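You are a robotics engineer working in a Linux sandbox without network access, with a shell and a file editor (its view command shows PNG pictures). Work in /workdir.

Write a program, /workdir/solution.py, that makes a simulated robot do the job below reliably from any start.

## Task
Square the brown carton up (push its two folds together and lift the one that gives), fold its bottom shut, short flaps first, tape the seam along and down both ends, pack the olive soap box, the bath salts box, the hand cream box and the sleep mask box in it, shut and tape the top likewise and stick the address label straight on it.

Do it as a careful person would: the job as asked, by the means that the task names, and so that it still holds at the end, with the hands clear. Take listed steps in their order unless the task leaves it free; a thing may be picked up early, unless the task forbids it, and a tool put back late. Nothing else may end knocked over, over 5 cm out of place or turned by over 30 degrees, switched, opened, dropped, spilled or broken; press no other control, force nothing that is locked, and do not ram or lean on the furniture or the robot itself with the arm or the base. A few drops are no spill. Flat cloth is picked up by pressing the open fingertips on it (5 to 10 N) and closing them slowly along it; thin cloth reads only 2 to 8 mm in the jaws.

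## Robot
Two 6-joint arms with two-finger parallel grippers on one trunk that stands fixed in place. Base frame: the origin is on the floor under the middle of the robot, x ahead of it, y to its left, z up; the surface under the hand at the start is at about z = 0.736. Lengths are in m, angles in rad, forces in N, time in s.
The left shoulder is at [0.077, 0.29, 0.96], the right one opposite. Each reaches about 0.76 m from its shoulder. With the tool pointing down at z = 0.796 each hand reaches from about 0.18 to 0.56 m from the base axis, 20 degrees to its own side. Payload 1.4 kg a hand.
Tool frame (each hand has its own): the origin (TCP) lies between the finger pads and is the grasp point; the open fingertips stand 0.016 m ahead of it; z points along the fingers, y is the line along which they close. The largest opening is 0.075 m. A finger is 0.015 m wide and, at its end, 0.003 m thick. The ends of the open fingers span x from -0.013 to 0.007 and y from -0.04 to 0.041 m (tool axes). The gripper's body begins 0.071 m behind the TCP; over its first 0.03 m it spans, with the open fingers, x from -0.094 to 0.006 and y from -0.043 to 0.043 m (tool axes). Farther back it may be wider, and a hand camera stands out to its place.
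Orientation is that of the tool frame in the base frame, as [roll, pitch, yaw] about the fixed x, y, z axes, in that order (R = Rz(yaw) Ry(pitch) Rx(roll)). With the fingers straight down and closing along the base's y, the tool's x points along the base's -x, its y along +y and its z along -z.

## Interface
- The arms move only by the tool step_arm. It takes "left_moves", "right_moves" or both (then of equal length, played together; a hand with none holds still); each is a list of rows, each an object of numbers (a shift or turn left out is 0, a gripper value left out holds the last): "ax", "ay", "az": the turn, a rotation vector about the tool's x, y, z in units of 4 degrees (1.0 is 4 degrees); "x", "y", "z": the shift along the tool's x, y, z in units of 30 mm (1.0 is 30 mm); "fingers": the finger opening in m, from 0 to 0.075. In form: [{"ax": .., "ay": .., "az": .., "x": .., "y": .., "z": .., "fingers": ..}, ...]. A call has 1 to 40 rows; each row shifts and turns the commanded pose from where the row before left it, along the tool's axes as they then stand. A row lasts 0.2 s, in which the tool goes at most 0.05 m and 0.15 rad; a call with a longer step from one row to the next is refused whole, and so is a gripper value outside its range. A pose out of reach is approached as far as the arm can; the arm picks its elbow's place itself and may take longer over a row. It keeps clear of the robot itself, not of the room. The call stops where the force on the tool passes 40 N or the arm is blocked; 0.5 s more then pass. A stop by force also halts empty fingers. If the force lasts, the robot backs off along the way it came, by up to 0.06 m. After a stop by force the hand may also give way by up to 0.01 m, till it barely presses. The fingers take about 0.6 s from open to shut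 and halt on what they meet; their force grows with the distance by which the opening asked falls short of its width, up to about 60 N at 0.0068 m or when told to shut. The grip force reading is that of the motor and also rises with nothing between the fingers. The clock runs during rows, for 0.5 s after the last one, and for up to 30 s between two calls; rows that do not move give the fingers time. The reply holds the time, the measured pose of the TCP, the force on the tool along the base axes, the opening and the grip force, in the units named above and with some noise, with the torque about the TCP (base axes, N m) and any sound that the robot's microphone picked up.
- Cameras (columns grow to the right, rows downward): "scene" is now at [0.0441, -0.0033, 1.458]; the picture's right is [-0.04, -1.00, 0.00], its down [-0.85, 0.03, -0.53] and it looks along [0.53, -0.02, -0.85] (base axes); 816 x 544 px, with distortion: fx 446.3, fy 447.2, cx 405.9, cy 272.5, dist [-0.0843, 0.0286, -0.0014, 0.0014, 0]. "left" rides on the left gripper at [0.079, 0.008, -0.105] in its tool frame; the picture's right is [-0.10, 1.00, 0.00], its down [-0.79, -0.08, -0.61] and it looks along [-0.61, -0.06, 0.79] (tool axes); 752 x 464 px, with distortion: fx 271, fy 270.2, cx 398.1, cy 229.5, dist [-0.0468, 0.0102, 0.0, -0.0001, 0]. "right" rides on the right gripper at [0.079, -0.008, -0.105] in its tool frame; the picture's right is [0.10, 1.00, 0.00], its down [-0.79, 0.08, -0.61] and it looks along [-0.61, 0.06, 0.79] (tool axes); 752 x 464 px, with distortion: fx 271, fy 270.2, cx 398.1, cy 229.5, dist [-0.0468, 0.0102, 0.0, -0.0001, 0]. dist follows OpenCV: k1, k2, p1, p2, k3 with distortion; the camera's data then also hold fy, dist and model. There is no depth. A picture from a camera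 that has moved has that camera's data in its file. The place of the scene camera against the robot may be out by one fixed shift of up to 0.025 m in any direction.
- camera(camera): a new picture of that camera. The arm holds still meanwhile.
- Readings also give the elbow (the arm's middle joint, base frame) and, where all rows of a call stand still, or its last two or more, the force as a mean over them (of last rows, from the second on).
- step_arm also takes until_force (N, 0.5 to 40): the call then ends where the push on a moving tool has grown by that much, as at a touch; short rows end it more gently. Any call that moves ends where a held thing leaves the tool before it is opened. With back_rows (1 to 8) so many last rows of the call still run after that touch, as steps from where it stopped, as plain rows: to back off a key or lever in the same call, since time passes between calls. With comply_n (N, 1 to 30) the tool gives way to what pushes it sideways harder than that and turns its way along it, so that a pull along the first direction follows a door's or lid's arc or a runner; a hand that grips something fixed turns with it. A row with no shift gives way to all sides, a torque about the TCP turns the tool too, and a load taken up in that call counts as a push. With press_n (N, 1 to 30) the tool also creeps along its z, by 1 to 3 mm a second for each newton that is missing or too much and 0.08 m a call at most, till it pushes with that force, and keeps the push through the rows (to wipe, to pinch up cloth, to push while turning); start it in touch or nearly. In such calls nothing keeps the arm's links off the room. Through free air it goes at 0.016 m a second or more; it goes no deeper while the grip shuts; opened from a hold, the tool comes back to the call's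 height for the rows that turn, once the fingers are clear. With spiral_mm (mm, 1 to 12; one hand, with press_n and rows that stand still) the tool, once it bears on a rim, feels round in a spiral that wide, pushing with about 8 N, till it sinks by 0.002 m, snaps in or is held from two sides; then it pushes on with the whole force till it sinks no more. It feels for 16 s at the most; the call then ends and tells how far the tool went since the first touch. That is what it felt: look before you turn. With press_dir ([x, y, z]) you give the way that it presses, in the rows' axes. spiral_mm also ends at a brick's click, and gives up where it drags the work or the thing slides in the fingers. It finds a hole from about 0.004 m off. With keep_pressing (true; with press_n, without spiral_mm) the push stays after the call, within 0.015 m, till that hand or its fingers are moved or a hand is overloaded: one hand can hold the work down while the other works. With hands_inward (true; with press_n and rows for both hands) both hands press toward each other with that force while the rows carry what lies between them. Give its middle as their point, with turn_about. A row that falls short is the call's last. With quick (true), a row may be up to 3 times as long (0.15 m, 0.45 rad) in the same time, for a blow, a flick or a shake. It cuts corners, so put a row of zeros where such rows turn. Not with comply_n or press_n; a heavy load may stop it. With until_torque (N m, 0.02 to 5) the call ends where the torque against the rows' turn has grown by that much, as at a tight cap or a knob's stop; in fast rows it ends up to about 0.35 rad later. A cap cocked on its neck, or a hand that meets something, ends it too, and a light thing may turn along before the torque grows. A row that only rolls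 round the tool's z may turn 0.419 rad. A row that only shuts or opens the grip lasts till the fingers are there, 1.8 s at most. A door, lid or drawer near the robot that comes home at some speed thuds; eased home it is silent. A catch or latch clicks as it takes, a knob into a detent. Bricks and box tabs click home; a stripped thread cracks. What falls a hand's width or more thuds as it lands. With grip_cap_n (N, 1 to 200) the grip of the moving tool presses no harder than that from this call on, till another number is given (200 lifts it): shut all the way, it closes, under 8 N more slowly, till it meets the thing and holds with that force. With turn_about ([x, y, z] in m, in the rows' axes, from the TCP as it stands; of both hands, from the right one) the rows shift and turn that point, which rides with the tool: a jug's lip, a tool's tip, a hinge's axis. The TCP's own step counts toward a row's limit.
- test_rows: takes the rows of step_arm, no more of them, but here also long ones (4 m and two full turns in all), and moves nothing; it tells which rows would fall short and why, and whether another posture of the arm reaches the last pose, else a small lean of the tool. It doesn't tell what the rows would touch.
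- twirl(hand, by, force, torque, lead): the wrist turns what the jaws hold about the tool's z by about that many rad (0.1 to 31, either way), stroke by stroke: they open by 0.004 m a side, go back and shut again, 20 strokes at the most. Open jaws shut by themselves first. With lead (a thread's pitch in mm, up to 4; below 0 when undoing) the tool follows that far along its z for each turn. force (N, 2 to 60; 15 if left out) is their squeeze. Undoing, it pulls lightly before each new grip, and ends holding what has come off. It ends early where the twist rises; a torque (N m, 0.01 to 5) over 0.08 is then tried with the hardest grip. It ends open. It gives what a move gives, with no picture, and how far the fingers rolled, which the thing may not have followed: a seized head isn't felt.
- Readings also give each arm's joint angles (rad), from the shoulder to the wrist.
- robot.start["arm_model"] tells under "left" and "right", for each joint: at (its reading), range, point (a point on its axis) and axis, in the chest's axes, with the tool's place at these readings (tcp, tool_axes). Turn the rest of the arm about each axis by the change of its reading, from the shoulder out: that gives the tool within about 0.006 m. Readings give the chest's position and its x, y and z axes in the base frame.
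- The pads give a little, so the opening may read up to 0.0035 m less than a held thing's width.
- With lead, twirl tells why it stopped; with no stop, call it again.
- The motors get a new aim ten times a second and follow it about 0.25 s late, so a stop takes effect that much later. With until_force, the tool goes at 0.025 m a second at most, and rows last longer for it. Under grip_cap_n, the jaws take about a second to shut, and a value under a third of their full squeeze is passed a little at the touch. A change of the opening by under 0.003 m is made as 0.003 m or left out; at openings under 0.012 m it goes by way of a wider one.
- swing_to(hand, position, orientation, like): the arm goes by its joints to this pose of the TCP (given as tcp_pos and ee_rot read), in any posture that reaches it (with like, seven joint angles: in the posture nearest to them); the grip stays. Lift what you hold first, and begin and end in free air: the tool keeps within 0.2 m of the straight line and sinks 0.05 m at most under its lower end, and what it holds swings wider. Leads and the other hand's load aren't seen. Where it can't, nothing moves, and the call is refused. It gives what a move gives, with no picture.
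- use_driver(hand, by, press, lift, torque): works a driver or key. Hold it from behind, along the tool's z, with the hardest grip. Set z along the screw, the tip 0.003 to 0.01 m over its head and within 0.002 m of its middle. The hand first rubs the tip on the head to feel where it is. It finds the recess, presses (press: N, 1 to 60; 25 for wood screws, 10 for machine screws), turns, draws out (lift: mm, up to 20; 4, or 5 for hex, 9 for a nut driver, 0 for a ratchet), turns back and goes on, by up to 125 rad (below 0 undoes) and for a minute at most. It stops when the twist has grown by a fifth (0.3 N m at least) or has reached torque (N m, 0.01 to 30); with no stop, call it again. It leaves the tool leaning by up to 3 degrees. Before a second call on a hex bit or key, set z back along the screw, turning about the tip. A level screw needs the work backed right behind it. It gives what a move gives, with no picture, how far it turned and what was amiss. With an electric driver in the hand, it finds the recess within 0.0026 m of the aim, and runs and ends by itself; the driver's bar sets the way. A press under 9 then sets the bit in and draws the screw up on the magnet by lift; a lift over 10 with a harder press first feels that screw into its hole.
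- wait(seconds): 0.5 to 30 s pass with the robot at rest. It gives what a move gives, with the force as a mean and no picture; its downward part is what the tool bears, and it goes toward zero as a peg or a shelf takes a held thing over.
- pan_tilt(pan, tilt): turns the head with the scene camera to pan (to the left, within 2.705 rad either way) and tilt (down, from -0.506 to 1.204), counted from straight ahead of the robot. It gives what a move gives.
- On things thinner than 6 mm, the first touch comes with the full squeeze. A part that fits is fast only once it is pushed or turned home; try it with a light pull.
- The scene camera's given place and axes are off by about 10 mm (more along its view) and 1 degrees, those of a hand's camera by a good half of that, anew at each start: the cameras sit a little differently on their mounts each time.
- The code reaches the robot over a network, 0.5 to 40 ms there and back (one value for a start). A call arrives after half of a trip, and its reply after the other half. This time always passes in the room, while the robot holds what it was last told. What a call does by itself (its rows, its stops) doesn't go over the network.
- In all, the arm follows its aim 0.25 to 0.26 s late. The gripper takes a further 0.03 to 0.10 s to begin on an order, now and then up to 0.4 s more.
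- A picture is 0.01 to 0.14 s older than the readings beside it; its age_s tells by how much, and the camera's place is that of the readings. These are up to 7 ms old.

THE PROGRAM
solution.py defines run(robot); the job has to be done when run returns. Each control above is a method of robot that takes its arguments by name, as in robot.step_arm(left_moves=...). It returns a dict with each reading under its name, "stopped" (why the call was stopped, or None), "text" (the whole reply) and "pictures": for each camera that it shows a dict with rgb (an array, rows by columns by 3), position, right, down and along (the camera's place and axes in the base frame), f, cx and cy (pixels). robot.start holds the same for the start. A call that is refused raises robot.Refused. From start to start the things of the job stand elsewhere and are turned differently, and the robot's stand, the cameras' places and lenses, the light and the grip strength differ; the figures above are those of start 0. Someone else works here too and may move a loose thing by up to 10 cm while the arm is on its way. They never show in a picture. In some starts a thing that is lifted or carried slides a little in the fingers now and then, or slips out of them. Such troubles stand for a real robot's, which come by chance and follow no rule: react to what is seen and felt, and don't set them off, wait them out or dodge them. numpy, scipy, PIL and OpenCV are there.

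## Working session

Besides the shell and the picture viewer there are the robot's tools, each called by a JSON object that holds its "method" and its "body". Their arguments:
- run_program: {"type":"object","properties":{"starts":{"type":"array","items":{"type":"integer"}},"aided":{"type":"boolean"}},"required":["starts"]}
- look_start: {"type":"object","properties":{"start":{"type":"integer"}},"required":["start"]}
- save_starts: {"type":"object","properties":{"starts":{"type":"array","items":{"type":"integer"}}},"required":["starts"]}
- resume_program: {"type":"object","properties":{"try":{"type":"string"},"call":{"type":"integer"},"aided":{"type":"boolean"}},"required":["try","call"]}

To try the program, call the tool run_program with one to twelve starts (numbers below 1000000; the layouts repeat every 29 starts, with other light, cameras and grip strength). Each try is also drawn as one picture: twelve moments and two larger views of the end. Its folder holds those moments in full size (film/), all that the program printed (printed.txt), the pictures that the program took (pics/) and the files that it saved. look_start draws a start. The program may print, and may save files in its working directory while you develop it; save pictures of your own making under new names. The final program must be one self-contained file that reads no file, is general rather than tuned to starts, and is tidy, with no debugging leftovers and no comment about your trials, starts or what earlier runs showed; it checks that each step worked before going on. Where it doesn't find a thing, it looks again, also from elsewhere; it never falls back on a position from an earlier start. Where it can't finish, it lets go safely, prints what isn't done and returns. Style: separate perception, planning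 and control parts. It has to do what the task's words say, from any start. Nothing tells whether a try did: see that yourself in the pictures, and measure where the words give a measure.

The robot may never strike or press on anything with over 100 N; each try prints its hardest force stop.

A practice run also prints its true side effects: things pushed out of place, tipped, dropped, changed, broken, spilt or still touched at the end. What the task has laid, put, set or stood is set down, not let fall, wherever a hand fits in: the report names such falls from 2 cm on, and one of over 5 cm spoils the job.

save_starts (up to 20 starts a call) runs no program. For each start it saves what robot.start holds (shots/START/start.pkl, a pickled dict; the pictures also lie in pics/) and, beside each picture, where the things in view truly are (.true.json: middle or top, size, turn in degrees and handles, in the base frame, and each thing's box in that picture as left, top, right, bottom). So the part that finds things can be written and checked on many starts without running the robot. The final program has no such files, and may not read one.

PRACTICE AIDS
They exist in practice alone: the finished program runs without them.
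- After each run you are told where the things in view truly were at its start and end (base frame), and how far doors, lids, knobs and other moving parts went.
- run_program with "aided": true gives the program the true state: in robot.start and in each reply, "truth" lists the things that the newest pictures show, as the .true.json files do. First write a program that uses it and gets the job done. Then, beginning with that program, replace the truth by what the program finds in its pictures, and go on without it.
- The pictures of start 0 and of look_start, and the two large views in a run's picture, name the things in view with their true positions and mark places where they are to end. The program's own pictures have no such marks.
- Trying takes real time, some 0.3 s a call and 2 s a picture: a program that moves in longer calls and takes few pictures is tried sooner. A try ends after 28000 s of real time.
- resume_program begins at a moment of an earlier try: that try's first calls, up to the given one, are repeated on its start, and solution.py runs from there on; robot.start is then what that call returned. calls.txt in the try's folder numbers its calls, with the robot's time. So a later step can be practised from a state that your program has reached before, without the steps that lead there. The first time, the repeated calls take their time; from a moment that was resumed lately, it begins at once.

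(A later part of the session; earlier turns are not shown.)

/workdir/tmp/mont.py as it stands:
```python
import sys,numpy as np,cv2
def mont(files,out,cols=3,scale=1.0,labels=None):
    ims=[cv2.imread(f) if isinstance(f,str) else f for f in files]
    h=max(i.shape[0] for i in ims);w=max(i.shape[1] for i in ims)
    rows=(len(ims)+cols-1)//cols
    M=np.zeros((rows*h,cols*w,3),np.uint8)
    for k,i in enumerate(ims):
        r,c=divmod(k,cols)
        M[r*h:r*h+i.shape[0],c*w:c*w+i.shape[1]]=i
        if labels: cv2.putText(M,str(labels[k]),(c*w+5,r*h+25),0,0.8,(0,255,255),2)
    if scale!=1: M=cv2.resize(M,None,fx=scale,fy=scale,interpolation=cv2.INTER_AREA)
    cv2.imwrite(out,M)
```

{"method": "run_program", "body": {"starts": [68,69,70,71,72,73,74,75,76,77,78,79]}}

```text
start 68: the program ran to its end; ended at 1340 s after 729 calls; force stops 0; side effects: none; picture: runs/095_start68/film.png
truly, at the start (base frame, m): brown carton middle [0.544, -0.253, 0.749], turned -115.0 degrees; olive soap box middle [0.485, 0.015, 0.763], turned -82.0 degrees; brown carton inside top [0.504, -0.234, 0.831], turned -115.0 degrees; bath salts box middle [0.456, 0.103, 0.768], turned -1.0 degrees; hand cream box middle [0.59, -0.003, 0.763], turned -83.0 degrees; sleep mask box middle [0.618, 0.153, 0.761], turned 133.0 degrees; address label middle [0.706, -0.002, 0.823], turned -76.0 degrees; brown carton back bottom flap middle [0.394, -0.359, 0.759], turned to 0.0 degrees (shut 90.0, open 0.0); brown carton front bottom flap middle [0.462, -0.215, 0.749], turned to 0.0 degrees (shut 90.0, open 0.0); brown carton left bottom flap middle [0.478, -0.189, 0.756], turned to 0.0 degrees (shut 90.0, open 0.0); brown carton back wall middle [0.477, -0.398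, 0.759], turned to 178.0 degrees (shut 90.0, open 0.0); brown carton left wall middle [0.557, -0.226, 0.756], turned to 2.0 degrees (shut 90.0, open 0.0); twine spool middle [0.58, 0.261, 0.79], turned -96.0 degrees; brown carton back top flap middle [0.559, -0.437, 0.759], turned to 0.0 degrees (shut 90.0, open 0.0); brown carton front top flap middle [0.627, -0.292, 0.749], turned to 0.0 degrees (shut 90.0, open 0.0); brown carton left top flap middle [0.636, -0.263, 0.756], turned to 0.0 degrees (shut 90.0, open 0.0)
truly, at the end (base frame, m): brown carton middle [0.54, -0.208, 0.8], turned -71.0 degrees; address label middle [0.429, -0.253, 0.852], turned -163.0 degrees; brown carton right top flap middle [0.485, -0.303, 0.847], turned to 90.0 degrees (shut 90.0, open 0.0); brown carton back top flap middle [0.424, -0.249, 0.85], turned to 90.3 degrees (shut 90.0, open 0.0); brown carton right wall middle [0.499, -0.341, 0.8], turned to 89.2 degrees (shut 90.0, open 0.0); brown carton back wall middle [0.386, -0.263, 0.8], turned to 90.8 degrees (shut 90.0, open 0.0); brown carton front top flap middle [0.501, -0.221, 0.85], turned to 90.2 degrees (shut 90.0, open 0.0); brown carton left top flap middle [0.44, -0.168, 0.847], turned to 90.0 degrees (shut 90.0, open 0.0); red tape gun middle [0.606, -0.622, 0.777], turned 2.0 degrees; note pad middle [0.466, -0.803, 0.753], turned -104.0 degrees
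truly, parts that move: brown carton back bottom flap turns from 90 (shut) to 0 (open) degrees: 0 at the start, -1.8 to 90.3 on the way, 90 at the end; brown carton front bottom flap turns from 90 (shut) to 0 (open) degrees: 0 at the start, -3.7 to 90.3 on the way, 90 at the end; brown carton left bottom flap turns from 90 (shut) to 0 (open) degrees: 0 at the start, -39.4 to 130.5 on the way, 89.7 at the end; brown carton back wall turns from 90 (shut) to 0 (open) degrees: 178 at the start, 50.3 to 178 on the way, 90.8 at the end; brown carton left wall turns from 90 (shut) to 0 (open) degrees: 2 at the start, 2 to 129.7 on the way, 89.2 at the end; brown carton back top flap turns from 90 (shut) to 0 (open) degrees: 0 at the start, -2.9 to 90.3 on the way, 90.3 at the end; brown carton front top flap turns from 90 (shut) to 0 (open) degrees: 0 at the start, -0.3 to 90.3 on the way, 90.2 at the end; brown carton left top flap turns from 90 (shut) to 0 (open) degrees: 0 at the start, -2.1 to 130.7 on the way, 90 at the end
All done.

start 69: the program ran to its end; ended at 1575 s after 886 calls; force stops 1, the hardest at 40 N; side effects: none; picture: runs/095_start69/film.png
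truly, at the start (base frame, m): olive soap box middle [0.569, 0.157, 0.75], turned 138.0 degrees; brown carton inside top [0.487, -0.182, 0.819], turned -96.0 degrees; bath salts box middle [0.434, 0.136, 0.755], turned 27.0 degrees; hand cream box middle [0.615, -0.006, 0.75], turned -149.0 degrees; sleep mask box middle [0.412, 0.272, 0.748], turned -115.0 degrees; address label middle [0.661, 0.12, 0.811], turned -88.0 degrees; brown carton left bottom flap middle [0.448, -0.148, 0.744], turned to 0.0 degrees (shut 90.0, open 0.0); brown carton front bottom flap middle [0.441, -0.178, 0.738], turned to 0.0 degrees (shut 90.0, open 0.0); brown carton left wall middle [0.535, -0.157, 0.744], turned to 2.0 degrees (shut 90.0, open 0.0); brown carton back bottom flap middle [0.425, -0.337, 0.747], turned to 0.0 degrees (shut 90.0, open 0.0); twine spool middle [0.528, 0.314, 0.782], turned -89.0 degrees; brown carton right bottom flap middle [0.426, -0.367, 0.74], turned to -0.0 degrees (shut 90.0, open 0.0); brown carton back wall middle [0.516, -0.346, 0.747], turned to 178.0 degrees (shut 90.0, open 0.0); brown carton left top flap middle [0.622, -0.166, 0.744], turned to 0.0 degrees (shut 90.0, open 0.0); brown carton front top flap middle [0.623, -0.196, 0.738], turned to 0.0 degrees (shut 90.0, open 0.0); label feeder middle [0.687, 0.121, 0.773], turned -88.0 degrees
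truly, at the end (base frame, m): brown carton middle [0.539, -0.086, 0.788], turned -55.0 degrees; address label middle [0.442, -0.152, 0.841], turned -146.0 degrees; brown carton right top flap middle [0.512, -0.191, 0.835], turned to 90.0 degrees (shut 90.0, open 0.0); brown carton back top flap middle [0.438, -0.156, 0.839], turned to 90.2 degrees (shut 90.0, open 0.0); brown carton back wall middle [0.405, -0.179, 0.788], turned to 90.4 degrees (shut 90.0, open 0.0); red tape gun middle [0.644, -0.524, 0.765], turned 26.0 degrees; note pad middle [0.539, -0.756, 0.742], turned -97.0 degrees; brown carton right wall middle [0.535, -0.225, 0.788], turned to 89.6 degrees (shut 90.0, open 0.0)
truly, parts that move: brown carton left bottom flap turns from 90 (shut) to 0 (open) degrees: 0 at the start, -42.1 to 126.9 on the way, 89.7 at the end; brown carton front bottom flap turns from 90 (shut) to 0 (open) degrees: 0 at the start, -3.1 to 90.3 on the way, 89.9 at the end; brown carton left wall turns from 90 (shut) to 0 (open) degrees: 2 at the start, 2 to 132.3 on the way, 89.6 at the end; brown carton back bottom flap turns from 90 (shut) to 0 (open) degrees: 0 at the start, -1.4 to 90.3 on the way, 90 at the end; brown carton right bottom flap turns from 90 (shut) to 0 (open) degrees: -0 at the start, -5.4 to 132.2 on the way, 89.7 at the end; brown carton back wall turns from 90 (shut) to 0 (open) degrees: 178 at the start, 47.7 to 178 on the way, 90.4 at the end; brown carton left top flap turns from 90 (shut) to 0 (open) degrees: 0 at the start, -6.6 to 132.3 on the way, 90 at the end; brown carton front top flap turns from 90 (shut) to 0 (open) degrees: 0 at the start, -2.5 to 90.3 on the way, 90.2 at the end
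Trouble with shutting and taping the bottom: an arm was stopped: stopped in row 3 (right hand): the force on the tool passed its limit at 40 N (the readings are from after the stop); the commanded pose is now the measured one.
Trouble with packing the olive soap box: an arm was stopped: stopped in row 3 (right hand): the held thing left the tool; the commanded pose is now the measured one.
Trouble with packing the hand cream box: the hand cream box is not to be seen.
Trouble with packing the hand cream box: the hand cream box is not to be seen.
Trouble with packing the hand cream box: the carton is not where it was.
Trouble with packing the sleep mask box: the left hand has missed its grip.
All done.

start 70: the program ran to its end; ended at 1736 s after 950 calls; force stops 0; side effects: none; picture: runs/095_start70/film.png
truly, at the start (base frame, m): brown carton middle [0.518, -0.205, 0.743], turned -80.0 degrees; olive soap box middle [0.456, 0.074, 0.755], turned -109.0 degrees; brown carton inside top [0.474, -0.213, 0.825], turned -80.0 degrees; bath salts box middle [0.54, 0.114, 0.76], turned -69.0 degrees; hand cream box middle [0.59, -0.002, 0.755], turned 124.0 degrees; sleep mask box middle [0.748, 0.125, 0.754], turned 137.0 degrees; address label middle [0.729, -0.009, 0.816], turned -117.0 degrees; brown carton left bottom flap middle [0.427, -0.191, 0.75], turned to 0.0 degrees (shut 90.0, open 0.0); brown carton front bottom flap middle [0.428, -0.221, 0.743], turned to 0.0 degrees (shut 90.0, open 0.0); brown carton left wall middle [0.513, -0.175, 0.75], turned to 2.0 degrees (shut 90.0, open 0.0); brown carton back bottom flap middle [0.457, -0.379, 0.752], turned to 0.0 degrees (shut 90.0, open 0.0); brown carton back wall middle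 [0.547, -0.362, 0.752], turned to 178.0 degrees (shut 90.0, open 0.0); brown carton left top flap middle [0.599, -0.16, 0.75], turned to 0.0 degrees (shut 90.0, open 0.0); brown carton front top flap middle [0.608, -0.189, 0.743], turned to 0.0 degrees (shut 90.0, open 0.0); brown carton back top flap middle [0.637, -0.346, 0.752], turned to 0.0 degrees (shut 90.0, open 0.0); twine spool middle [0.573, 0.273, 0.786], turned -94.0 degrees
truly, at the end (base frame, m): brown carton middle [0.497, -0.157, 0.794], turned -53.0 degrees; address label middle [0.409, -0.231, 0.846], turned -135.0 degrees; brown carton right top flap middle [0.475, -0.264, 0.84], turned to 90.0 degrees (shut 90.0, open 0.0); brown carton back top flap middle [0.4, -0.232, 0.844], turned to 90.3 degrees (shut 90.0, open 0.0); brown carton back wall middle [0.367, -0.256, 0.794], turned to 90.6 degrees (shut 90.0, open 0.0); brown carton right wall middle [0.499, -0.296, 0.794], turned to 89.4 degrees (shut 90.0, open 0.0); red tape gun middle [0.562, -0.566, 0.77], turned -17.0 degrees; brown carton front top flap middle [0.465, -0.181, 0.844], turned to 90.2 degrees (shut 90.0, open 0.0); brown carton left top flap middle [0.39, -0.149, 0.84], turned to 90.0 degrees (shut 90.0, open 0.0); note pad middle [0.487, -0.794, 0.747], turned -102.0 degrees
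truly, parts that move: brown carton left bottom flap turns from 90 (shut) to 0 (open) degrees: 0 at the start, -41.7 to 131.8 on the way, 89.7 at the end; brown carton front bottom flap turns from 90 (shut) to 0 (open) degrees: 0 at the start, -3 to 90.3 on the way, 90 at the end; brown carton left wall turns from 90 (shut) to 0 (open) degrees: 2 at the start, 2 to 133.6 on the way, 89.4 at the end; brown carton back bottom flap turns from 90 (shut) to 0 (open) degrees: 0 at the start, -1.3 to 90.3 on the way, 90 at the end; brown carton back wall turns from 90 (shut) to 0 (open) degrees: 178 at the start, 46.4 to 178 on the way, 90.6 at the end; brown carton left top flap turns from 90 (shut) to 0 (open) degrees: 0 at the start, -1.3 to 133 on the way, 90 at the end; brown carton front top flap turns from 90 (shut) to 0 (open) degrees: 0 at the start, -0.5 to 90.3 on the way, 90.2 at the end; brown carton back top flap turns from 90 (shut) to 0 (open) degrees: 0 at the start, -2.9 to 90.3 on the way, 90.3 at the end
Trouble with shutting and taping the top: the right hand has slipped or is caught.
Trouble with shutting and taping the top: the tape does not hold all the way.
Trouble with shutting and taping the top: the right hand has slipped or is caught.
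The label is not straight.
All done.

start 71: the program ran to its end; ended at 1327 s after 761 calls; force stops 0; side effects: none; picture: runs/095_start71/film.png
truly, at the start (base frame, m): brown carton middle [0.348, -0.061, 0.733], turned -70.0 degrees; olive soap box middle [0.383, 0.144, 0.748], turned -74.0 degrees; brown carton inside top [0.306, -0.076, 0.815], turned -70.0 degrees; bath salts box middle [0.277, 0.344, 0.753], turned 62.0 degrees; hand cream box middle [0.469, 0.34, 0.748], turned -50.0 degrees; sleep mask box middle [0.365, 0.244, 0.745], turned -2.0 degrees; address label middle [0.563, 0.17, 0.807], turned -78.0 degrees; brown carton left bottom flap middle [0.255, -0.063, 0.74], turned to 0.0 degrees (shut 90.0, open 0.0); brown carton left wall middle [0.337, -0.033, 0.74], turned to 2.0 degrees (shut 90.0, open 0.0); brown carton front bottom flap middle [0.262, -0.093, 0.733], turned to 0.0 degrees (shut 90.0, open 0.0); brown carton left top flap middle [0.419, -0.002, 0.74], turned to 0.0 degrees (shut 90.0, open 0.0); brown carton front top flap middle [0.434, -0.029, 0.733], turned to 0.0 degrees (shut 90.0, open 0.0); brown carton back bottom flap middle [0.318, -0.242, 0.743], turned to 0.0 degrees (shut 90.0, open 0.0); brown carton back wall middle [0.403, -0.211, 0.743], turned to 178.0 degrees (shut 90.0, open 0.0); twine spool middle [0.366, 0.418, 0.776], turned -85.0 degrees; brown carton back top flap middle [0.489, -0.179, 0.743], turned to 0.0 degrees (shut 90.0, open 0.0)
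truly, at the end (base frame, m): brown carton middle [0.487, -0.112, 0.784], turned -57.0 degrees; address label middle [0.388, -0.178, 0.836], turned -150.0 degrees; red tape gun middle [0.506, -0.437, 0.76], turned -2.0 degrees; note pad middle [0.456, -0.649, 0.737], turned -93.0 degrees; brown carton right top flap middle [0.457, -0.216, 0.831], turned to 90.0 degrees (shut 90.0, open 0.0); brown carton right wall middle [0.479, -0.25, 0.784], turned to 89.8 degrees (shut 90.0, open 0.0); brown carton back top flap middle [0.384, -0.179, 0.834], turned to 90.2 degrees (shut 90.0, open 0.0); brown carton back wall middle [0.35, -0.201, 0.784], turned to 90.2 degrees (shut 90.0, open 0.0); brown carton front top flap middle [0.453, -0.134, 0.834], turned to 90.2 degrees (shut 90.0, open 0.0)
truly, parts that move: brown carton left bottom flap turns from 90 (shut) to 0 (open) degrees: 0 at the start, -42.8 to 132.5 on the way, 89.7 at the end; brown carton left wall turns from 90 (shut) to 0 (open) degrees: 2 at the start, 2 to 134.2 on the way, 89.8 at the end; brown carton front bottom flap turns from 90 (shut) to 0 (open) degrees: 0 at the start, -2.8 to 90.3 on the way, 90 at the end; brown carton left top flap turns from 90 (shut) to 0 (open) degrees: 0 at the start, -1.5 to 130.1 on the way, 90 at the end; brown carton front top flap turns from 90 (shut) to 0 (open) degrees: 0 at the start, -1.8 to 90.3 on the way, 90.2 at the end; brown carton back bottom flap turns from 90 (shut) to 0 (open) degrees: 0 at the start, -6.5 to 90.3 on the way, 90 at the end; brown carton back wall turns from 90 (shut) to 0 (open) degrees: 178 at the start, 45.8 to 178 on the way, 90.2 at the end; brown carton back top flap turns from 90 (shut) to 0 (open) degrees: 0 at the start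, -2.5 to 90.3 on the way, 90.2 at the end
Trouble with packing the hand cream box: the hand cream box is not where it was.
All done.

start 72: the program ran to its end; ended at 1172 s after 678 calls; force stops 0; side effects: none; picture: runs/095_start72/film.png
truly, at the start (base frame, m): brown carton middle [0.415, -0.135, 0.743], turned -92.0 degrees; olive soap box middle [0.365, 0.076, 0.757], turned 79.0 degrees; brown carton inside top [0.371, -0.133, 0.824], turned -92.0 degrees; bath salts box middle [0.437, 0.221, 0.763], turned 77.0 degrees; hand cream box middle [0.474, 0.082, 0.757], turned 60.0 degrees; sleep mask box middle [0.337, 0.208, 0.755], turned 159.0 degrees; address label middle [0.608, 0.067, 0.816], turned -90.0 degrees; brown carton front bottom flap middle [0.324, -0.131, 0.743], turned to 0.0 degrees (shut 90.0, open 0.0); brown carton left bottom flap middle [0.329, -0.101, 0.749], turned to 0.0 degrees (shut 90.0, open 0.0); brown carton left wall middle [0.416, -0.104, 0.749], turned to 2.0 degrees (shut 90.0, open 0.0); brown carton back bottom flap middle [0.318, -0.291, 0.752], turned to 0.0 degrees (shut 90.0, open 0.0); brown carton back wall middle [0.409, -0.294, 0.752], turned to 178.0 degrees (shut 90.0, open 0.0); brown carton front top flap middle [0.507, -0.138, 0.743], turned to 0.0 degrees (shut 90.0, open 0.0); brown carton left top flap middle [0.504, -0.108, 0.749], turned to 0.0 degrees (shut 90.0, open 0.0); brown carton back top flap middle [0.5, -0.298, 0.752], turned to 0.0 degrees (shut 90.0, open 0.0); twine spool middle [0.407, 0.32, 0.786], turned -87.0 degrees
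truly, at the end (base frame, m): brown carton middle [0.499, -0.116, 0.793], turned -59.0 degrees; address label middle [0.404, -0.179, 0.846], turned -148.0 degrees; red tape gun middle [0.475, -0.518, 0.77], turned 8.0 degrees; brown carton right top flap middle [0.467, -0.221, 0.84], turned to 90.0 degrees (shut 90.0, open 0.0); brown carton right wall middle [0.488, -0.255, 0.793], turned to 89.2 degrees (shut 90.0, open 0.0); brown carton back top flap middle [0.396, -0.182, 0.844], turned to 90.2 degrees (shut 90.0, open 0.0); brown carton back wall middle [0.361, -0.203, 0.793], turned to 90.8 degrees (shut 90.0, open 0.0); note pad middle [0.462, -0.748, 0.747], turned -95.0 degrees; brown carton front top flap middle [0.465, -0.137, 0.844], turned to 90.2 degrees (shut 90.0, open 0.0)
truly, parts that move: brown carton front bottom flap turns from 90 (shut) to 0 (open) degrees: 0 at the start, -3 to 90.3 on the way, 90 at the end; brown carton left bottom flap turns from 90 (shut) to 0 (open) degrees: 0 at the start, -40.9 to 130.7 on the way, 89.7 at the end; brown carton left wall turns from 90 (shut) to 0 (open) degrees: 2 at the start, 2 to 134.1 on the way, 89.2 at the end; brown carton back bottom flap turns from 90 (shut) to 0 (open) degrees: 0 at the start, -4.6 to 90.3 on the way, 90 at the end; brown carton back wall turns from 90 (shut) to 0 (open) degrees: 178 at the start, 45.9 to 178 on the way, 90.8 at the end; brown carton front top flap turns from 90 (shut) to 0 (open) degrees: 0 at the start, -3.1 to 90.3 on the way, 90.2 at the end; brown carton left top flap turns from 90 (shut) to 0 (open) degrees: 0 at the start, -0.5 to 131.1 on the way, 90 at the end; brown carton back top flap turns from 90 (shut) to 0 (open) degrees: 0 at the start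, -3 to 90.3 on the way, 90.2 at the end
All done.

start 73: the program ran to its end; ended at 1563 s after 897 calls; force stops 0; side effects: none; picture: runs/095_start73/film.png
truly, at the start (base frame, m): brown carton middle [0.513, -0.222, 0.75], turned -98.0 degrees; olive soap box middle [0.433, 0.023, 0.763], turned 86.0 degrees; brown carton inside top [0.468, -0.216, 0.832], turned -98.0 degrees; bath salts box middle [0.5, 0.029, 0.767], turned 91.0 degrees; hand cream box middle [0.571, -0.023, 0.763], turned -62.0 degrees; sleep mask box middle [0.455, 0.141, 0.761], turned -6.0 degrees; address label middle [0.7, 0.039, 0.824], turned -73.0 degrees; brown carton front bottom flap middle [0.422, -0.21, 0.75], turned to 0.0 degrees (shut 90.0, open 0.0); brown carton left bottom flap middle [0.43, -0.181, 0.757], turned to 0.0 degrees (shut 90.0, open 0.0); brown carton back bottom flap middle [0.401, -0.369, 0.76], turned to 0.0 degrees (shut 90.0, open 0.0); brown carton left wall middle [0.517, -0.192, 0.757], turned to 2.0 degrees (shut 90.0, open 0.0); brown carton back wall middle [0.491, -0.381, 0.76], turned to 178.0 degrees (shut 90.0, open 0.0); brown carton left top flap middle [0.603, -0.204, 0.757], turned to 0.0 degrees (shut 90.0, open 0.0); twine spool middle [0.573, 0.284, 0.79], turned -94.0 degrees; brown carton front top flap middle [0.603, -0.234, 0.75], turned to 0.0 degrees (shut 90.0, open 0.0); brown carton back top flap middle [0.582, -0.393, 0.76], turned to 0.0 degrees (shut 90.0, open 0.0)
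truly, at the end (base frame, m): brown carton middle [0.55, -0.202, 0.801], turned -76.0 degrees; address label middle [0.432, -0.226, 0.853], turned -167.0 degrees; brown carton right top flap middle [0.488, -0.292, 0.848], turned to 90.0 degrees (shut 90.0, open 0.0); brown carton right wall middle [0.499, -0.331, 0.801], turned to 89.3 degrees (shut 90.0, open 0.0); brown carton back top flap middle [0.432, -0.234, 0.851], turned to 90.3 degrees (shut 90.0, open 0.0); red tape gun middle [0.533, -0.578, 0.777], turned -1.0 degrees; brown carton back wall middle [0.392, -0.244, 0.801], turned to 90.7 degrees (shut 90.0, open 0.0); brown carton front top flap middle [0.511, -0.212, 0.851], turned to 90.2 degrees (shut 90.0, open 0.0); brown carton left top flap middle [0.454, -0.154, 0.848], turned to 90.0 degrees (shut 90.0, open 0.0); note pad middle [0.495, -0.783, 0.755], turned -102.0 degrees
truly, parts that move: brown carton front bottom flap turns from 90 (shut) to 0 (open) degrees: 0 at the start, -2.9 to 90.3 on the way, 90 at the end; brown carton left bottom flap turns from 90 (shut) to 0 (open) degrees: 0 at the start, -41 to 132.1 on the way, 89.7 at the end; brown carton back bottom flap turns from 90 (shut) to 0 (open) degrees: 0 at the start, -1.4 to 90.3 on the way, 90 at the end; brown carton left wall turns from 90 (shut) to 0 (open) degrees: 2 at the start, 2 to 135 on the way, 89.3 at the end; brown carton back wall turns from 90 (shut) to 0 (open) degrees: 178 at the start, 45 to 178 on the way, 90.7 at the end; brown carton left top flap turns from 90 (shut) to 0 (open) degrees: 0 at the start, -1.5 to 133.9 on the way, 90 at the end; brown carton front top flap turns from 90 (shut) to 0 (open) degrees: 0 at the start, -0.6 to 90.3 on the way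, 90.2 at the end; brown carton back top flap turns from 90 (shut) to 0 (open) degrees: 0 at the start, -3.6 to 90.3 on the way, 90.3 at the end
Trouble with squaring the carton up: the left hand has slipped or is caught.
Trouble with shutting and taping the bottom: the tape gun in the hand is not to be seen.
Trouble with turning the carton over: the right hand has slipped or is caught.
All done.

start 74: the program ran to its end; ended at 1248 s after 697 calls; force stops 0; side effects: none; picture: runs/095_start74/film.png
truly, at the start (base frame, m): brown carton middle [0.498, -0.152, 0.741], turned -82.0 degrees; olive soap box middle [0.46, 0.084, 0.754], turned 12.0 degrees; brown carton inside top [0.454, -0.158, 0.823], turned -82.0 degrees; bath salts box middle [0.472, 0.259, 0.759], turned 14.0 degrees; hand cream box middle [0.591, 0.092, 0.754], turned 114.0 degrees; sleep mask box middle [0.623, 0.228, 0.752], turned 84.0 degrees; address label middle [0.694, 0.014, 0.814], turned -87.0 degrees; brown carton front bottom flap middle [0.407, -0.164, 0.741], turned to 0.0 degrees (shut 90.0, open 0.0); brown carton left bottom flap middle [0.407, -0.134, 0.748], turned to 0.0 degrees (shut 90.0, open 0.0); brown carton back bottom flap middle [0.429, -0.323, 0.75], turned to 0.0 degrees (shut 90.0, open 0.0); brown carton left wall middle [0.494, -0.122, 0.748], turned to 2.0 degrees (shut 90.0, open 0.0); brown carton back wall middle [0.519, -0.311, 0.75], turned to 178.0 degrees (shut 90.0, open 0.0); brown carton left top flap middle [0.581, -0.111, 0.748], turned to 0.0 degrees (shut 90.0, open 0.0); brown carton front top flap middle [0.588, -0.14, 0.741], turned to 0.0 degrees (shut 90.0, open 0.0); brown carton back top flap middle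 [0.61, -0.298, 0.75], turned to 0.0 degrees (shut 90.0, open 0.0); twine spool middle [0.581, 0.322, 0.784], turned -97.0 degrees
truly, at the end (base frame, m): brown carton middle [0.551, -0.141, 0.792], turned -59.0 degrees; address label middle [0.452, -0.207, 0.844], turned -151.0 degrees; red tape gun middle [0.552, -0.547, 0.768], turned -10.0 degrees; brown carton right top flap middle [0.517, -0.244, 0.838], turned to 90.0 degrees (shut 90.0, open 0.0); brown carton back top flap middle [0.446, -0.204, 0.842], turned to 90.2 degrees (shut 90.0, open 0.0); note pad middle [0.442, -0.739, 0.745], turned -105.0 degrees; brown carton back wall middle [0.411, -0.225, 0.792], turned to 90.2 degrees (shut 90.0, open 0.0); brown carton right wall middle [0.538, -0.279, 0.792], turned to 89.8 degrees (shut 90.0, open 0.0); brown carton front top flap middle [0.516, -0.162, 0.842], turned to 90.2 degrees (shut 90.0, open 0.0)
truly, parts that move: brown carton front bottom flap turns from 90 (shut) to 0 (open) degrees: 0 at the start, -2.9 to 90.3 on the way, 90 at the end; brown carton left bottom flap turns from 90 (shut) to 0 (open) degrees: 0 at the start, -38.7 to 125.7 on the way, 89.7 at the end; brown carton back bottom flap turns from 90 (shut) to 0 (open) degrees: 0 at the start, -1.4 to 90.3 on the way, 90 at the end; brown carton left wall turns from 90 (shut) to 0 (open) degrees: 2 at the start, 2 to 135 on the way, 89.8 at the end; brown carton back wall turns from 90 (shut) to 0 (open) degrees: 178 at the start, 45 to 178 on the way, 90.2 at the end; brown carton left top flap turns from 90 (shut) to 0 (open) degrees: 0 at the start, -2.5 to 131.7 on the way, 90 at the end; brown carton front top flap turns from 90 (shut) to 0 (open) degrees: 0 at the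 start, 0 to 90.3 on the way, 90.2 at the end; brown carton back top flap turns from 90 (shut) to 0 (open) degrees: 0 at the start, -2.5 to 90.3 on the way, 90.2 at the end
All done.

start 75: the program ran to its end; ended at 1464 s after 815 calls; force stops 0; side effects: none; picture: runs/095_start75/film.png
truly, at the start (base frame, m): brown carton middle [0.454, -0.267, 0.741], turned -73.0 degrees; olive soap box middle [0.283, -0.107, 0.754], turned -57.0 degrees; brown carton inside top [0.411, -0.28, 0.822], turned -73.0 degrees; bath salts box middle [0.316, 0.075, 0.759], turned 162.0 degrees; hand cream box middle [0.431, -0.017, 0.754], turned -13.0 degrees; sleep mask box middle [0.479, 0.111, 0.752], turned -64.0 degrees; address label middle [0.566, -0.054, 0.814], turned -105.0 degrees; twine spool middle [0.44, 0.216, 0.784], turned -97.0 degrees; brown carton left bottom flap middle [0.361, -0.263, 0.747], turned to 0.0 degrees (shut 90.0, open 0.0); brown carton front bottom flap middle [0.366, -0.293, 0.741], turned to 0.0 degrees (shut 90.0, open 0.0); brown carton left wall middle [0.445, -0.238, 0.747], turned to 2.0 degrees (shut 90.0, open 0.0); brown carton left top flap middle [0.529, -0.213, 0.747], turned to 0.0 degrees (shut 90.0, open 0.0); brown carton front top flap middle [0.541, -0.241, 0.741], turned to 0.0 degrees (shut 90.0, open 0.0); brown carton back bottom flap middle [0.412, -0.446, 0.75], turned to 0.0 degrees (shut 90.0, open 0.0); brown carton back wall middle [0.5, -0.42, 0.75], turned to 178.0 degrees (shut 90.0, open 0.0); label feeder middle [0.592, -0.061, 0.776], turned -105.0 degrees
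truly, at the end (base frame, m): brown carton middle [0.526, -0.219, 0.791], turned -76.0 degrees; address label middle [0.413, -0.248, 0.844], turned -168.0 degrees; brown carton right top flap middle [0.463, -0.309, 0.838], turned to 90.0 degrees (shut 90.0, open 0.0); red tape gun middle [0.441, -0.616, 0.768], turned 4.0 degrees; brown carton right wall middle [0.474, -0.349, 0.791], turned to 89.1 degrees (shut 90.0, open 0.0); brown carton back top flap middle [0.407, -0.251, 0.842], turned to 90.3 degrees (shut 90.0, open 0.0); brown carton back wall middle [0.368, -0.261, 0.791], turned to 90.9 degrees (shut 90.0, open 0.0); brown carton front top flap middle [0.486, -0.229, 0.842], turned to 90.2 degrees (shut 90.0, open 0.0); brown carton left top flap middle [0.43, -0.171, 0.838], turned to 90.0 degrees (shut 90.0, open 0.0); twine spool middle [0.44, 0.216, 0.784], turned -97.0 degrees
truly, parts that move: brown carton left bottom flap turns from 90 (shut) to 0 (open) degrees: 0 at the start, -45.6 to 132.8 on the way, 89.7 at the end; brown carton front bottom flap turns from 90 (shut) to 0 (open) degrees: 0 at the start, -3.6 to 90.3 on the way, 90 at the end; brown carton left wall turns from 90 (shut) to 0 (open) degrees: 2 at the start, 2 to 132.7 on the way, 89.1 at the end; brown carton left top flap turns from 90 (shut) to 0 (open) degrees: 0 at the start, -4.7 to 128.8 on the way, 90 at the end; brown carton front top flap turns from 90 (shut) to 0 (open) degrees: 0 at the start, -0.1 to 90.3 on the way, 90.2 at the end; brown carton back bottom flap turns from 90 (shut) to 0 (open) degrees: 0 at the start, -1.4 to 90.3 on the way, 90 at the end; brown carton back wall turns from 90 (shut) to 0 (open) degrees: 178 at the start, 47.3 to 178 on the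 way, 90.9 at the end; brown carton back top flap turns from 90 (shut) to 0 (open) degrees: 0 at the start, -2.5 to 90.3 on the way, 90.3 at the end
Trouble with packing the hand cream box: an arm was stopped: stopped in row 3 (right hand): the held thing left the tool; the commanded pose is now the measured one.
Trouble with packing the hand cream box: the hand cream box is not where it was.
All done.

start 76: the program ran to its end; ended at 1218 s after 672 calls; force stops 0; side effects: none; picture: runs/095_start76/film.png
truly, at the start (base frame, m): olive soap box middle [0.419, 0.041, 0.763], turned -90.0 degrees; brown carton inside top [0.478, -0.157, 0.831], turned -93.0 degrees; bath salts box middle [0.406, 0.131, 0.769], turned 37.0 degrees; hand cream box middle [0.534, 0.005, 0.763], turned 176.0 degrees; sleep mask box middle [0.633, 0.166, 0.761], turned 4.0 degrees; address label middle [0.649, 0.043, 0.822], turned -93.0 degrees; brown carton left bottom flap middle [0.437, -0.125, 0.756], turned to 0.0 degrees (shut 90.0, open 0.0); brown carton front bottom flap middle [0.431, -0.155, 0.749], turned to 0.0 degrees (shut 90.0, open 0.0); brown carton back bottom flap middle [0.422, -0.314, 0.758], turned to 0.0 degrees (shut 90.0, open 0.0); brown carton left wall middle [0.524, -0.13, 0.756], turned to 2.0 degrees (shut 90.0, open 0.0); twine spool middle [0.529, 0.301, 0.793], turned -93.0 degrees; brown carton back wall middle [0.514, -0.319, 0.758], turned to 178.0 degrees (shut 90.0, open 0.0); brown carton left top flap middle [0.612, -0.135, 0.756], turned to 0.0 degrees (shut 90.0, open 0.0); brown carton front top flap middle [0.614, -0.165, 0.749], turned to 0.0 degrees (shut 90.0, open 0.0); brown carton back top flap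 middle [0.605, -0.325, 0.758], turned to 0.0 degrees (shut 90.0, open 0.0); label feeder middle [0.675, 0.042, 0.785], turned -93.0 degrees
truly, at the end (base frame, m): brown carton middle [0.508, -0.132, 0.8], turned -60.0 degrees; address label middle [0.408, -0.191, 0.852], turned -150.0 degrees; red tape gun middle [0.522, -0.549, 0.776], turned 1.0 degrees; brown carton right top flap middle [0.473, -0.236, 0.846], turned to 90.0 degrees (shut 90.0, open 0.0); brown carton back top flap middle [0.402, -0.196, 0.85], turned to 90.2 degrees (shut 90.0, open 0.0); brown carton right wall middle [0.493, -0.271, 0.8], turned to 89.1 degrees (shut 90.0, open 0.0); brown carton back wall middle [0.367, -0.217, 0.8], turned to 90.9 degrees (shut 90.0, open 0.0); note pad middle [0.458, -0.767, 0.753], turned -101.0 degrees; brown carton front top flap middle [0.472, -0.153, 0.85], turned to 90.2 degrees (shut 90.0, open 0.0)
truly, parts that move: brown carton left bottom flap turns from 90 (shut) to 0 (open) degrees: 0 at the start, -40.1 to 132.3 on the way, 89.7 at the end; brown carton front bottom flap turns from 90 (shut) to 0 (open) degrees: 0 at the start, -2.6 to 90.3 on the way, 90 at the end; brown carton back bottom flap turns from 90 (shut) to 0 (open) degrees: 0 at the start, -1.4 to 90.3 on the way, 90 at the end; brown carton left wall turns from 90 (shut) to 0 (open) degrees: 2 at the start, 2 to 132.6 on the way, 89.1 at the end; brown carton back wall turns from 90 (shut) to 0 (open) degrees: 178 at the start, 47.4 to 178 on the way, 90.9 at the end; brown carton left top flap turns from 90 (shut) to 0 (open) degrees: 0 at the start, -3.1 to 120.6 on the way, 90 at the end; brown carton front top flap turns from 90 (shut) to 0 (open) degrees: 0 at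 the start, -1.5 to 90.3 on the way, 90.2 at the end; brown carton back top flap turns from 90 (shut) to 0 (open) degrees: 0 at the start, -3.1 to 90.3 on the way, 90.2 at the end
All done.

start 77: the program ran to its end; ended at 1307 s after 766 calls; force stops 0; side effects: none; picture: runs/095_start77/film.png
truly, at the start (base frame, m): brown carton middle [0.496, -0.153, 0.743], turned -82.0 degrees; olive soap box middle [0.31, -0.01, 0.755], turned -136.0 degrees; brown carton inside top [0.452, -0.159, 0.825], turned -82.0 degrees; bath salts box middle [0.325, 0.211, 0.76], turned -165.0 degrees; hand cream box middle [0.438, 0.073, 0.755], turned 118.0 degrees; sleep mask box middle [0.469, 0.191, 0.754], turned 78.0 degrees; address label middle [0.565, 0.083, 0.817], turned -95.0 degrees; brown carton left bottom flap middle [0.406, -0.135, 0.75], turned to 0.0 degrees (shut 90.0, open 0.0); brown carton front bottom flap middle [0.406, -0.166, 0.743], turned to 0.0 degrees (shut 90.0, open 0.0); brown carton back bottom flap middle [0.429, -0.324, 0.753], turned to 0.0 degrees (shut 90.0, open 0.0); brown carton left wall middle [0.492, -0.123, 0.75], turned to 2.0 degrees (shut 90.0, open 0.0); twine spool middle [0.414, 0.305, 0.782], turned -90.0 degrees; brown carton back wall middle [0.519, -0.311, 0.753], turned to 178.0 degrees (shut 90.0, open 0.0); brown carton left top flap middle [0.579, -0.11, 0.75], turned to 0.0 degrees (shut 90.0, open 0.0); brown carton front top flap middle [0.587, -0.139, 0.743], turned to 0.0 degrees (shut 90.0, open 0.0); brown carton back top flap middle [0.61, -0.298, 0.753], turned to 0.0 degrees (shut 90.0, open 0.0)
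truly, at the end (base frame, m): brown carton middle [0.482, -0.114, 0.794], turned -58.0 degrees; address label middle [0.384, -0.173, 0.846], turned -147.0 degrees; red tape gun middle [0.464, -0.54, 0.77], turned -1.0 degrees; brown carton right top flap middle [0.451, -0.22, 0.841], turned to 90.0 degrees (shut 90.0, open 0.0); brown carton right wall middle [0.473, -0.254, 0.794], turned to 89.1 degrees (shut 90.0, open 0.0); brown carton back top flap middle [0.379, -0.182, 0.844], turned to 90.3 degrees (shut 90.0, open 0.0); brown carton back wall middle [0.345, -0.204, 0.794], turned to 90.9 degrees (shut 90.0, open 0.0); note pad middle [0.407, -0.765, 0.747], turned -98.0 degrees; brown carton front top flap middle [0.447, -0.136, 0.844], turned to 90.2 degrees (shut 90.0, open 0.0)
truly, parts that move: brown carton left bottom flap turns from 90 (shut) to 0 (open) degrees: 0 at the start, -38.3 to 131.1 on the way, 89.7 at the end; brown carton front bottom flap turns from 90 (shut) to 0 (open) degrees: 0 at the start, -3 to 90.3 on the way, 90 at the end; brown carton back bottom flap turns from 90 (shut) to 0 (open) degrees: 0 at the start, -1.4 to 90.3 on the way, 90 at the end; brown carton left wall turns from 90 (shut) to 0 (open) degrees: 2 at the start, 2 to 131.2 on the way, 89.1 at the end; brown carton back wall turns from 90 (shut) to 0 (open) degrees: 178 at the start, 48.8 to 178 on the way, 90.9 at the end; brown carton left top flap turns from 90 (shut) to 0 (open) degrees: 0 at the start, -1.2 to 132 on the way, 90 at the end; brown carton front top flap turns from 90 (shut) to 0 (open) degrees: 0 at the start, -0.2 to 90.3 on the way, 90.2 at the end; brown carton back top flap turns from 90 (shut) to 0 (open) degrees: 0 at the start, -2.9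 to 90.3 on the way, 90.3 at the end
Trouble with packing the hand cream box: an arm was stopped: stopped in row 1 (left hand): the held thing left the tool; the commanded pose is now the measured one.
Trouble with packing the sleep mask box: an arm was stopped: stopped in row 6 (left hand): the held thing left the tool; the commanded pose is now the measured one.
All done.

start 78: the program ran to its end; ended at 1323 s after 733 calls; force stops 0; side effects: none; picture: runs/095_start78/film.png
truly, at the start (base frame, m): brown carton middle [0.466, -0.139, 0.736], turned -92.0 degrees; olive soap box middle [0.479, 0.021, 0.749], turned 20.0 degrees; brown carton inside top [0.421, -0.137, 0.818], turned -92.0 degrees; bath salts box middle [0.316, 0.156, 0.754], turned -100.0 degrees; hand cream box middle [0.355, 0.241, 0.749], turned -4.0 degrees; sleep mask box middle [0.496, 0.174, 0.747], turned -123.0 degrees; address label middle [0.588, 0.067, 0.809], turned -92.0 degrees; brown carton left bottom flap middle [0.379, -0.106, 0.743], turned to 0.0 degrees (shut 90.0, open 0.0); brown carton front bottom flap middle [0.374, -0.136, 0.736], turned to 0.0 degrees (shut 90.0, open 0.0); brown carton back bottom flap middle [0.369, -0.295, 0.745], turned to 0.0 degrees (shut 90.0, open 0.0); brown carton left wall middle [0.467, -0.109, 0.743], turned to 2.0 degrees (shut 90.0, open 0.0); twine spool middle [0.461, 0.322, 0.781], turned -92.0 degrees; brown carton back wall middle [0.46, -0.299, 0.745], turned to 178.0 degrees (shut 90.0, open 0.0); brown carton left top flap middle [0.554, -0.112, 0.743], turned to 0.0 degrees (shut 90.0, open 0.0); brown carton front top flap middle [0.557, -0.142, 0.736], turned to 0.0 degrees (shut 90.0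, open 0.0); brown carton back top flap middle [0.551, -0.302, 0.745], turned to 0.0 degrees (shut 90.0, open 0.0)
truly, at the end (base frame, m): brown carton middle [0.498, -0.13, 0.787], turned -60.0 degrees; address label middle [0.394, -0.193, 0.839], turned -151.0 degrees; red tape gun middle [0.476, -0.528, 0.763], turned 3.0 degrees; brown carton right top flap middle [0.462, -0.234, 0.833], turned to 90.0 degrees (shut 90.0, open 0.0); brown carton right wall middle [0.483, -0.269, 0.787], turned to 89.2 degrees (shut 90.0, open 0.0); brown carton back top flap middle [0.392, -0.193, 0.837], turned to 90.2 degrees (shut 90.0, open 0.0); note pad middle [0.415, -0.747, 0.74], turned -100.0 degrees; brown carton back wall middle [0.357, -0.213, 0.787], turned to 90.8 degrees (shut 90.0, open 0.0); brown carton front top flap middle [0.462, -0.15, 0.837], turned to 90.2 degrees (shut 90.0, open 0.0)
truly, parts that move: brown carton left bottom flap turns from 90 (shut) to 0 (open) degrees: 0 at the start, -39.1 to 133.9 on the way, 89.7 at the end; brown carton front bottom flap turns from 90 (shut) to 0 (open) degrees: 0 at the start, -2.5 to 90.3 on the way, 90 at the end; brown carton back bottom flap turns from 90 (shut) to 0 (open) degrees: 0 at the start, -1.4 to 90.3 on the way, 90 at the end; brown carton left wall turns from 90 (shut) to 0 (open) degrees: 2 at the start, 2 to 132.5 on the way, 89.2 at the end; brown carton back wall turns from 90 (shut) to 0 (open) degrees: 178 at the start, 47.5 to 178 on the way, 90.8 at the end; brown carton left top flap turns from 90 (shut) to 0 (open) degrees: 0 at the start, -0.5 to 125.2 on the way, 90 at the end; brown carton front top flap turns from 90 (shut) to 0 (open) degrees: 0 at the start, -3.2 to 90.3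 on the way, 90.2 at the end; brown carton back top flap turns from 90 (shut) to 0 (open) degrees: 0 at the start, -2.8 to 90.3 on the way, 90.2 at the end
All done.

start 79: the program ran to its end; ended at 1257 s after 689 calls; force stops 0; side effects: none; picture: runs/095_start79/film.png
truly, at the start (base frame, m): olive soap box middle [0.58, 0.342, 0.748], turned 14.0 degrees; brown carton inside top [0.494, -0.031, 0.816], turned -110.0 degrees; bath salts box middle [0.526, 0.207, 0.753], turned -145.0 degrees; hand cream box middle [0.39, 0.181, 0.748], turned -176.0 degrees; sleep mask box middle [0.374, 0.308, 0.745], turned -165.0 degrees; address label middle [0.639, 0.233, 0.807], turned -103.0 degrees; brown carton back bottom flap middle [0.395, -0.165, 0.744], turned to 0.0 degrees (shut 90.0, open 0.0); brown carton right bottom flap middle [0.388, -0.195, 0.737], turned to -0.0 degrees (shut 90.0, open 0.0); brown carton front bottom flap middle [0.45, -0.015, 0.734], turned to 0.0 degrees (shut 90.0, open 0.0); brown carton left bottom flap middle [0.464, 0.012, 0.741], turned to 0.0 degrees (shut 90.0, open 0.0); brown carton back wall middle [0.481, -0.197, 0.744], turned to 178.0 degrees (shut 90.0, open 0.0); twine spool middle [0.443, 0.446, 0.774], turned -85.0 degrees; brown carton left wall middle [0.546, -0.018, 0.741], turned to 2.0 degrees (shut 90.0, open 0.0); brown carton back top flap middle [0.567, -0.228, 0.744], turned to 0.0 degrees (shut 90.0, open 0.0); brown carton front top flap middle [0.621, -0.078, 0.734], turned to 0.0 degrees (shut 90.0, open 0.0); brown carton left top flap middle [0.628, -0.048, 0.741], turned to 0.0 degrees (shut 90.0, open 0.0)
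truly, at the end (base frame, m): brown carton middle [0.498, -0.118, 0.785], turned -59.0 degrees; address label middle [0.401, -0.177, 0.837], turned -148.0 degrees; note pad middle [0.52, -0.621, 0.738], turned -93.0 degrees; brown carton right top flap middle [0.464, -0.221, 0.831], turned to 90.0 degrees (shut 90.0, open 0.0); brown carton right wall middle [0.485, -0.257, 0.785], turned to 89.8 degrees (shut 90.0, open 0.0); brown carton back top flap middle [0.393, -0.181, 0.835], turned to 90.2 degrees (shut 90.0, open 0.0); brown carton back wall middle [0.358, -0.202, 0.785], turned to 90.2 degrees (shut 90.0, open 0.0); red tape gun middle [0.606, -0.393, 0.761], turned 26.0 degrees
truly, parts that move: brown carton back bottom flap turns from 90 (shut) to 0 (open) degrees: 0 at the start, -1.4 to 90.3 on the way, 90 at the end; brown carton right bottom flap turns from 90 (shut) to 0 (open) degrees: -0 at the start, -5.6 to 133.4 on the way, 89.7 at the end; brown carton front bottom flap turns from 90 (shut) to 0 (open) degrees: 0 at the start, -2.9 to 90.3 on the way, 90 at the end; brown carton left bottom flap turns from 90 (shut) to 0 (open) degrees: 0 at the start, -39.7 to 130.2 on the way, 89.7 at the end; brown carton back wall turns from 90 (shut) to 0 (open) degrees: 178 at the start, 45.2 to 178 on the way, 90.2 at the end; brown carton left wall turns from 90 (shut) to 0 (open) degrees: 2 at the start, 2 to 134.8 on the way, 89.8 at the end; brown carton back top flap turns from 90 (shut) to 0 (open) degrees: 0 at the start, -2.5 to 90.3 on the way, 90.2 at the end; brown carton front top flap turns from 90 (shut) to 0 (open) degrees: 0 at the start, -3.3 to 90.3 on the way, 90.2 at the end
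All done.
```

```bash
cd /workdir && rm -rf tmp/src_095 && cp -r src tmp/src_095 && cp solution.py tmp/solution_095.py; ls runs/095_start70 runs/095_start70/film; ls runs/095_start70/pics | wc -l; ls runs/095_start70/pics | tail -8; sed -n '700,704p' runs/095_start70/calls.txt | cut -c1-300
```

```text
runs/095_start70:
calls.txt
film
film.png
pics
printed.txt
solution.py

runs/095_start70/film:
00_0s.png
01_521s.png
02_781s.png
03_1064s.png
04_1305s.png
05_1417s.png
06_1431s.png
07_1510s.png
08_1556s.png
09_1676s.png
10_1690s.png
11_1736s.png
546
968_right.json
968_right.png
978_scene.json
978_scene.png
979_left.json
979_left.png
980_right.json
980_right.png
700 1348.7 s step_arm
701 1349.4 s step_arm
702 1349.4 s camera
703 1349.5 s camera
704 1350.9 s step_arm
```

```bash
cd /workdir && cat > tmp/f1.py <<'E'
import sys;sys.path.insert(0,'/workdir/dev')
from dev import *
"last scene picture of each try of a run"
ims=[];N=[]
for d in sorted(glob.glob('/workdir/runs/%s_*'%sys.argv[1])):
    f=sorted(glob.glob(d+'/pics/*_scene.png'),key=lambda f:int(os.path.basename(f).split('_')[0]))[-1]
    ims.append(cv2.resize(cv2.imread(f)[150:400,290:560],None,fx=1.3,fy=1.3,interpolation=cv2.INTER_CUBIC));N.append(int(d.split('start')[-1]))
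mont(ims,'/workdir/tmp/m0.png',4,1,N)
E
rm -f tmp/m0.png; python3 tmp/f1.py 095
```

```text
(no output)
```

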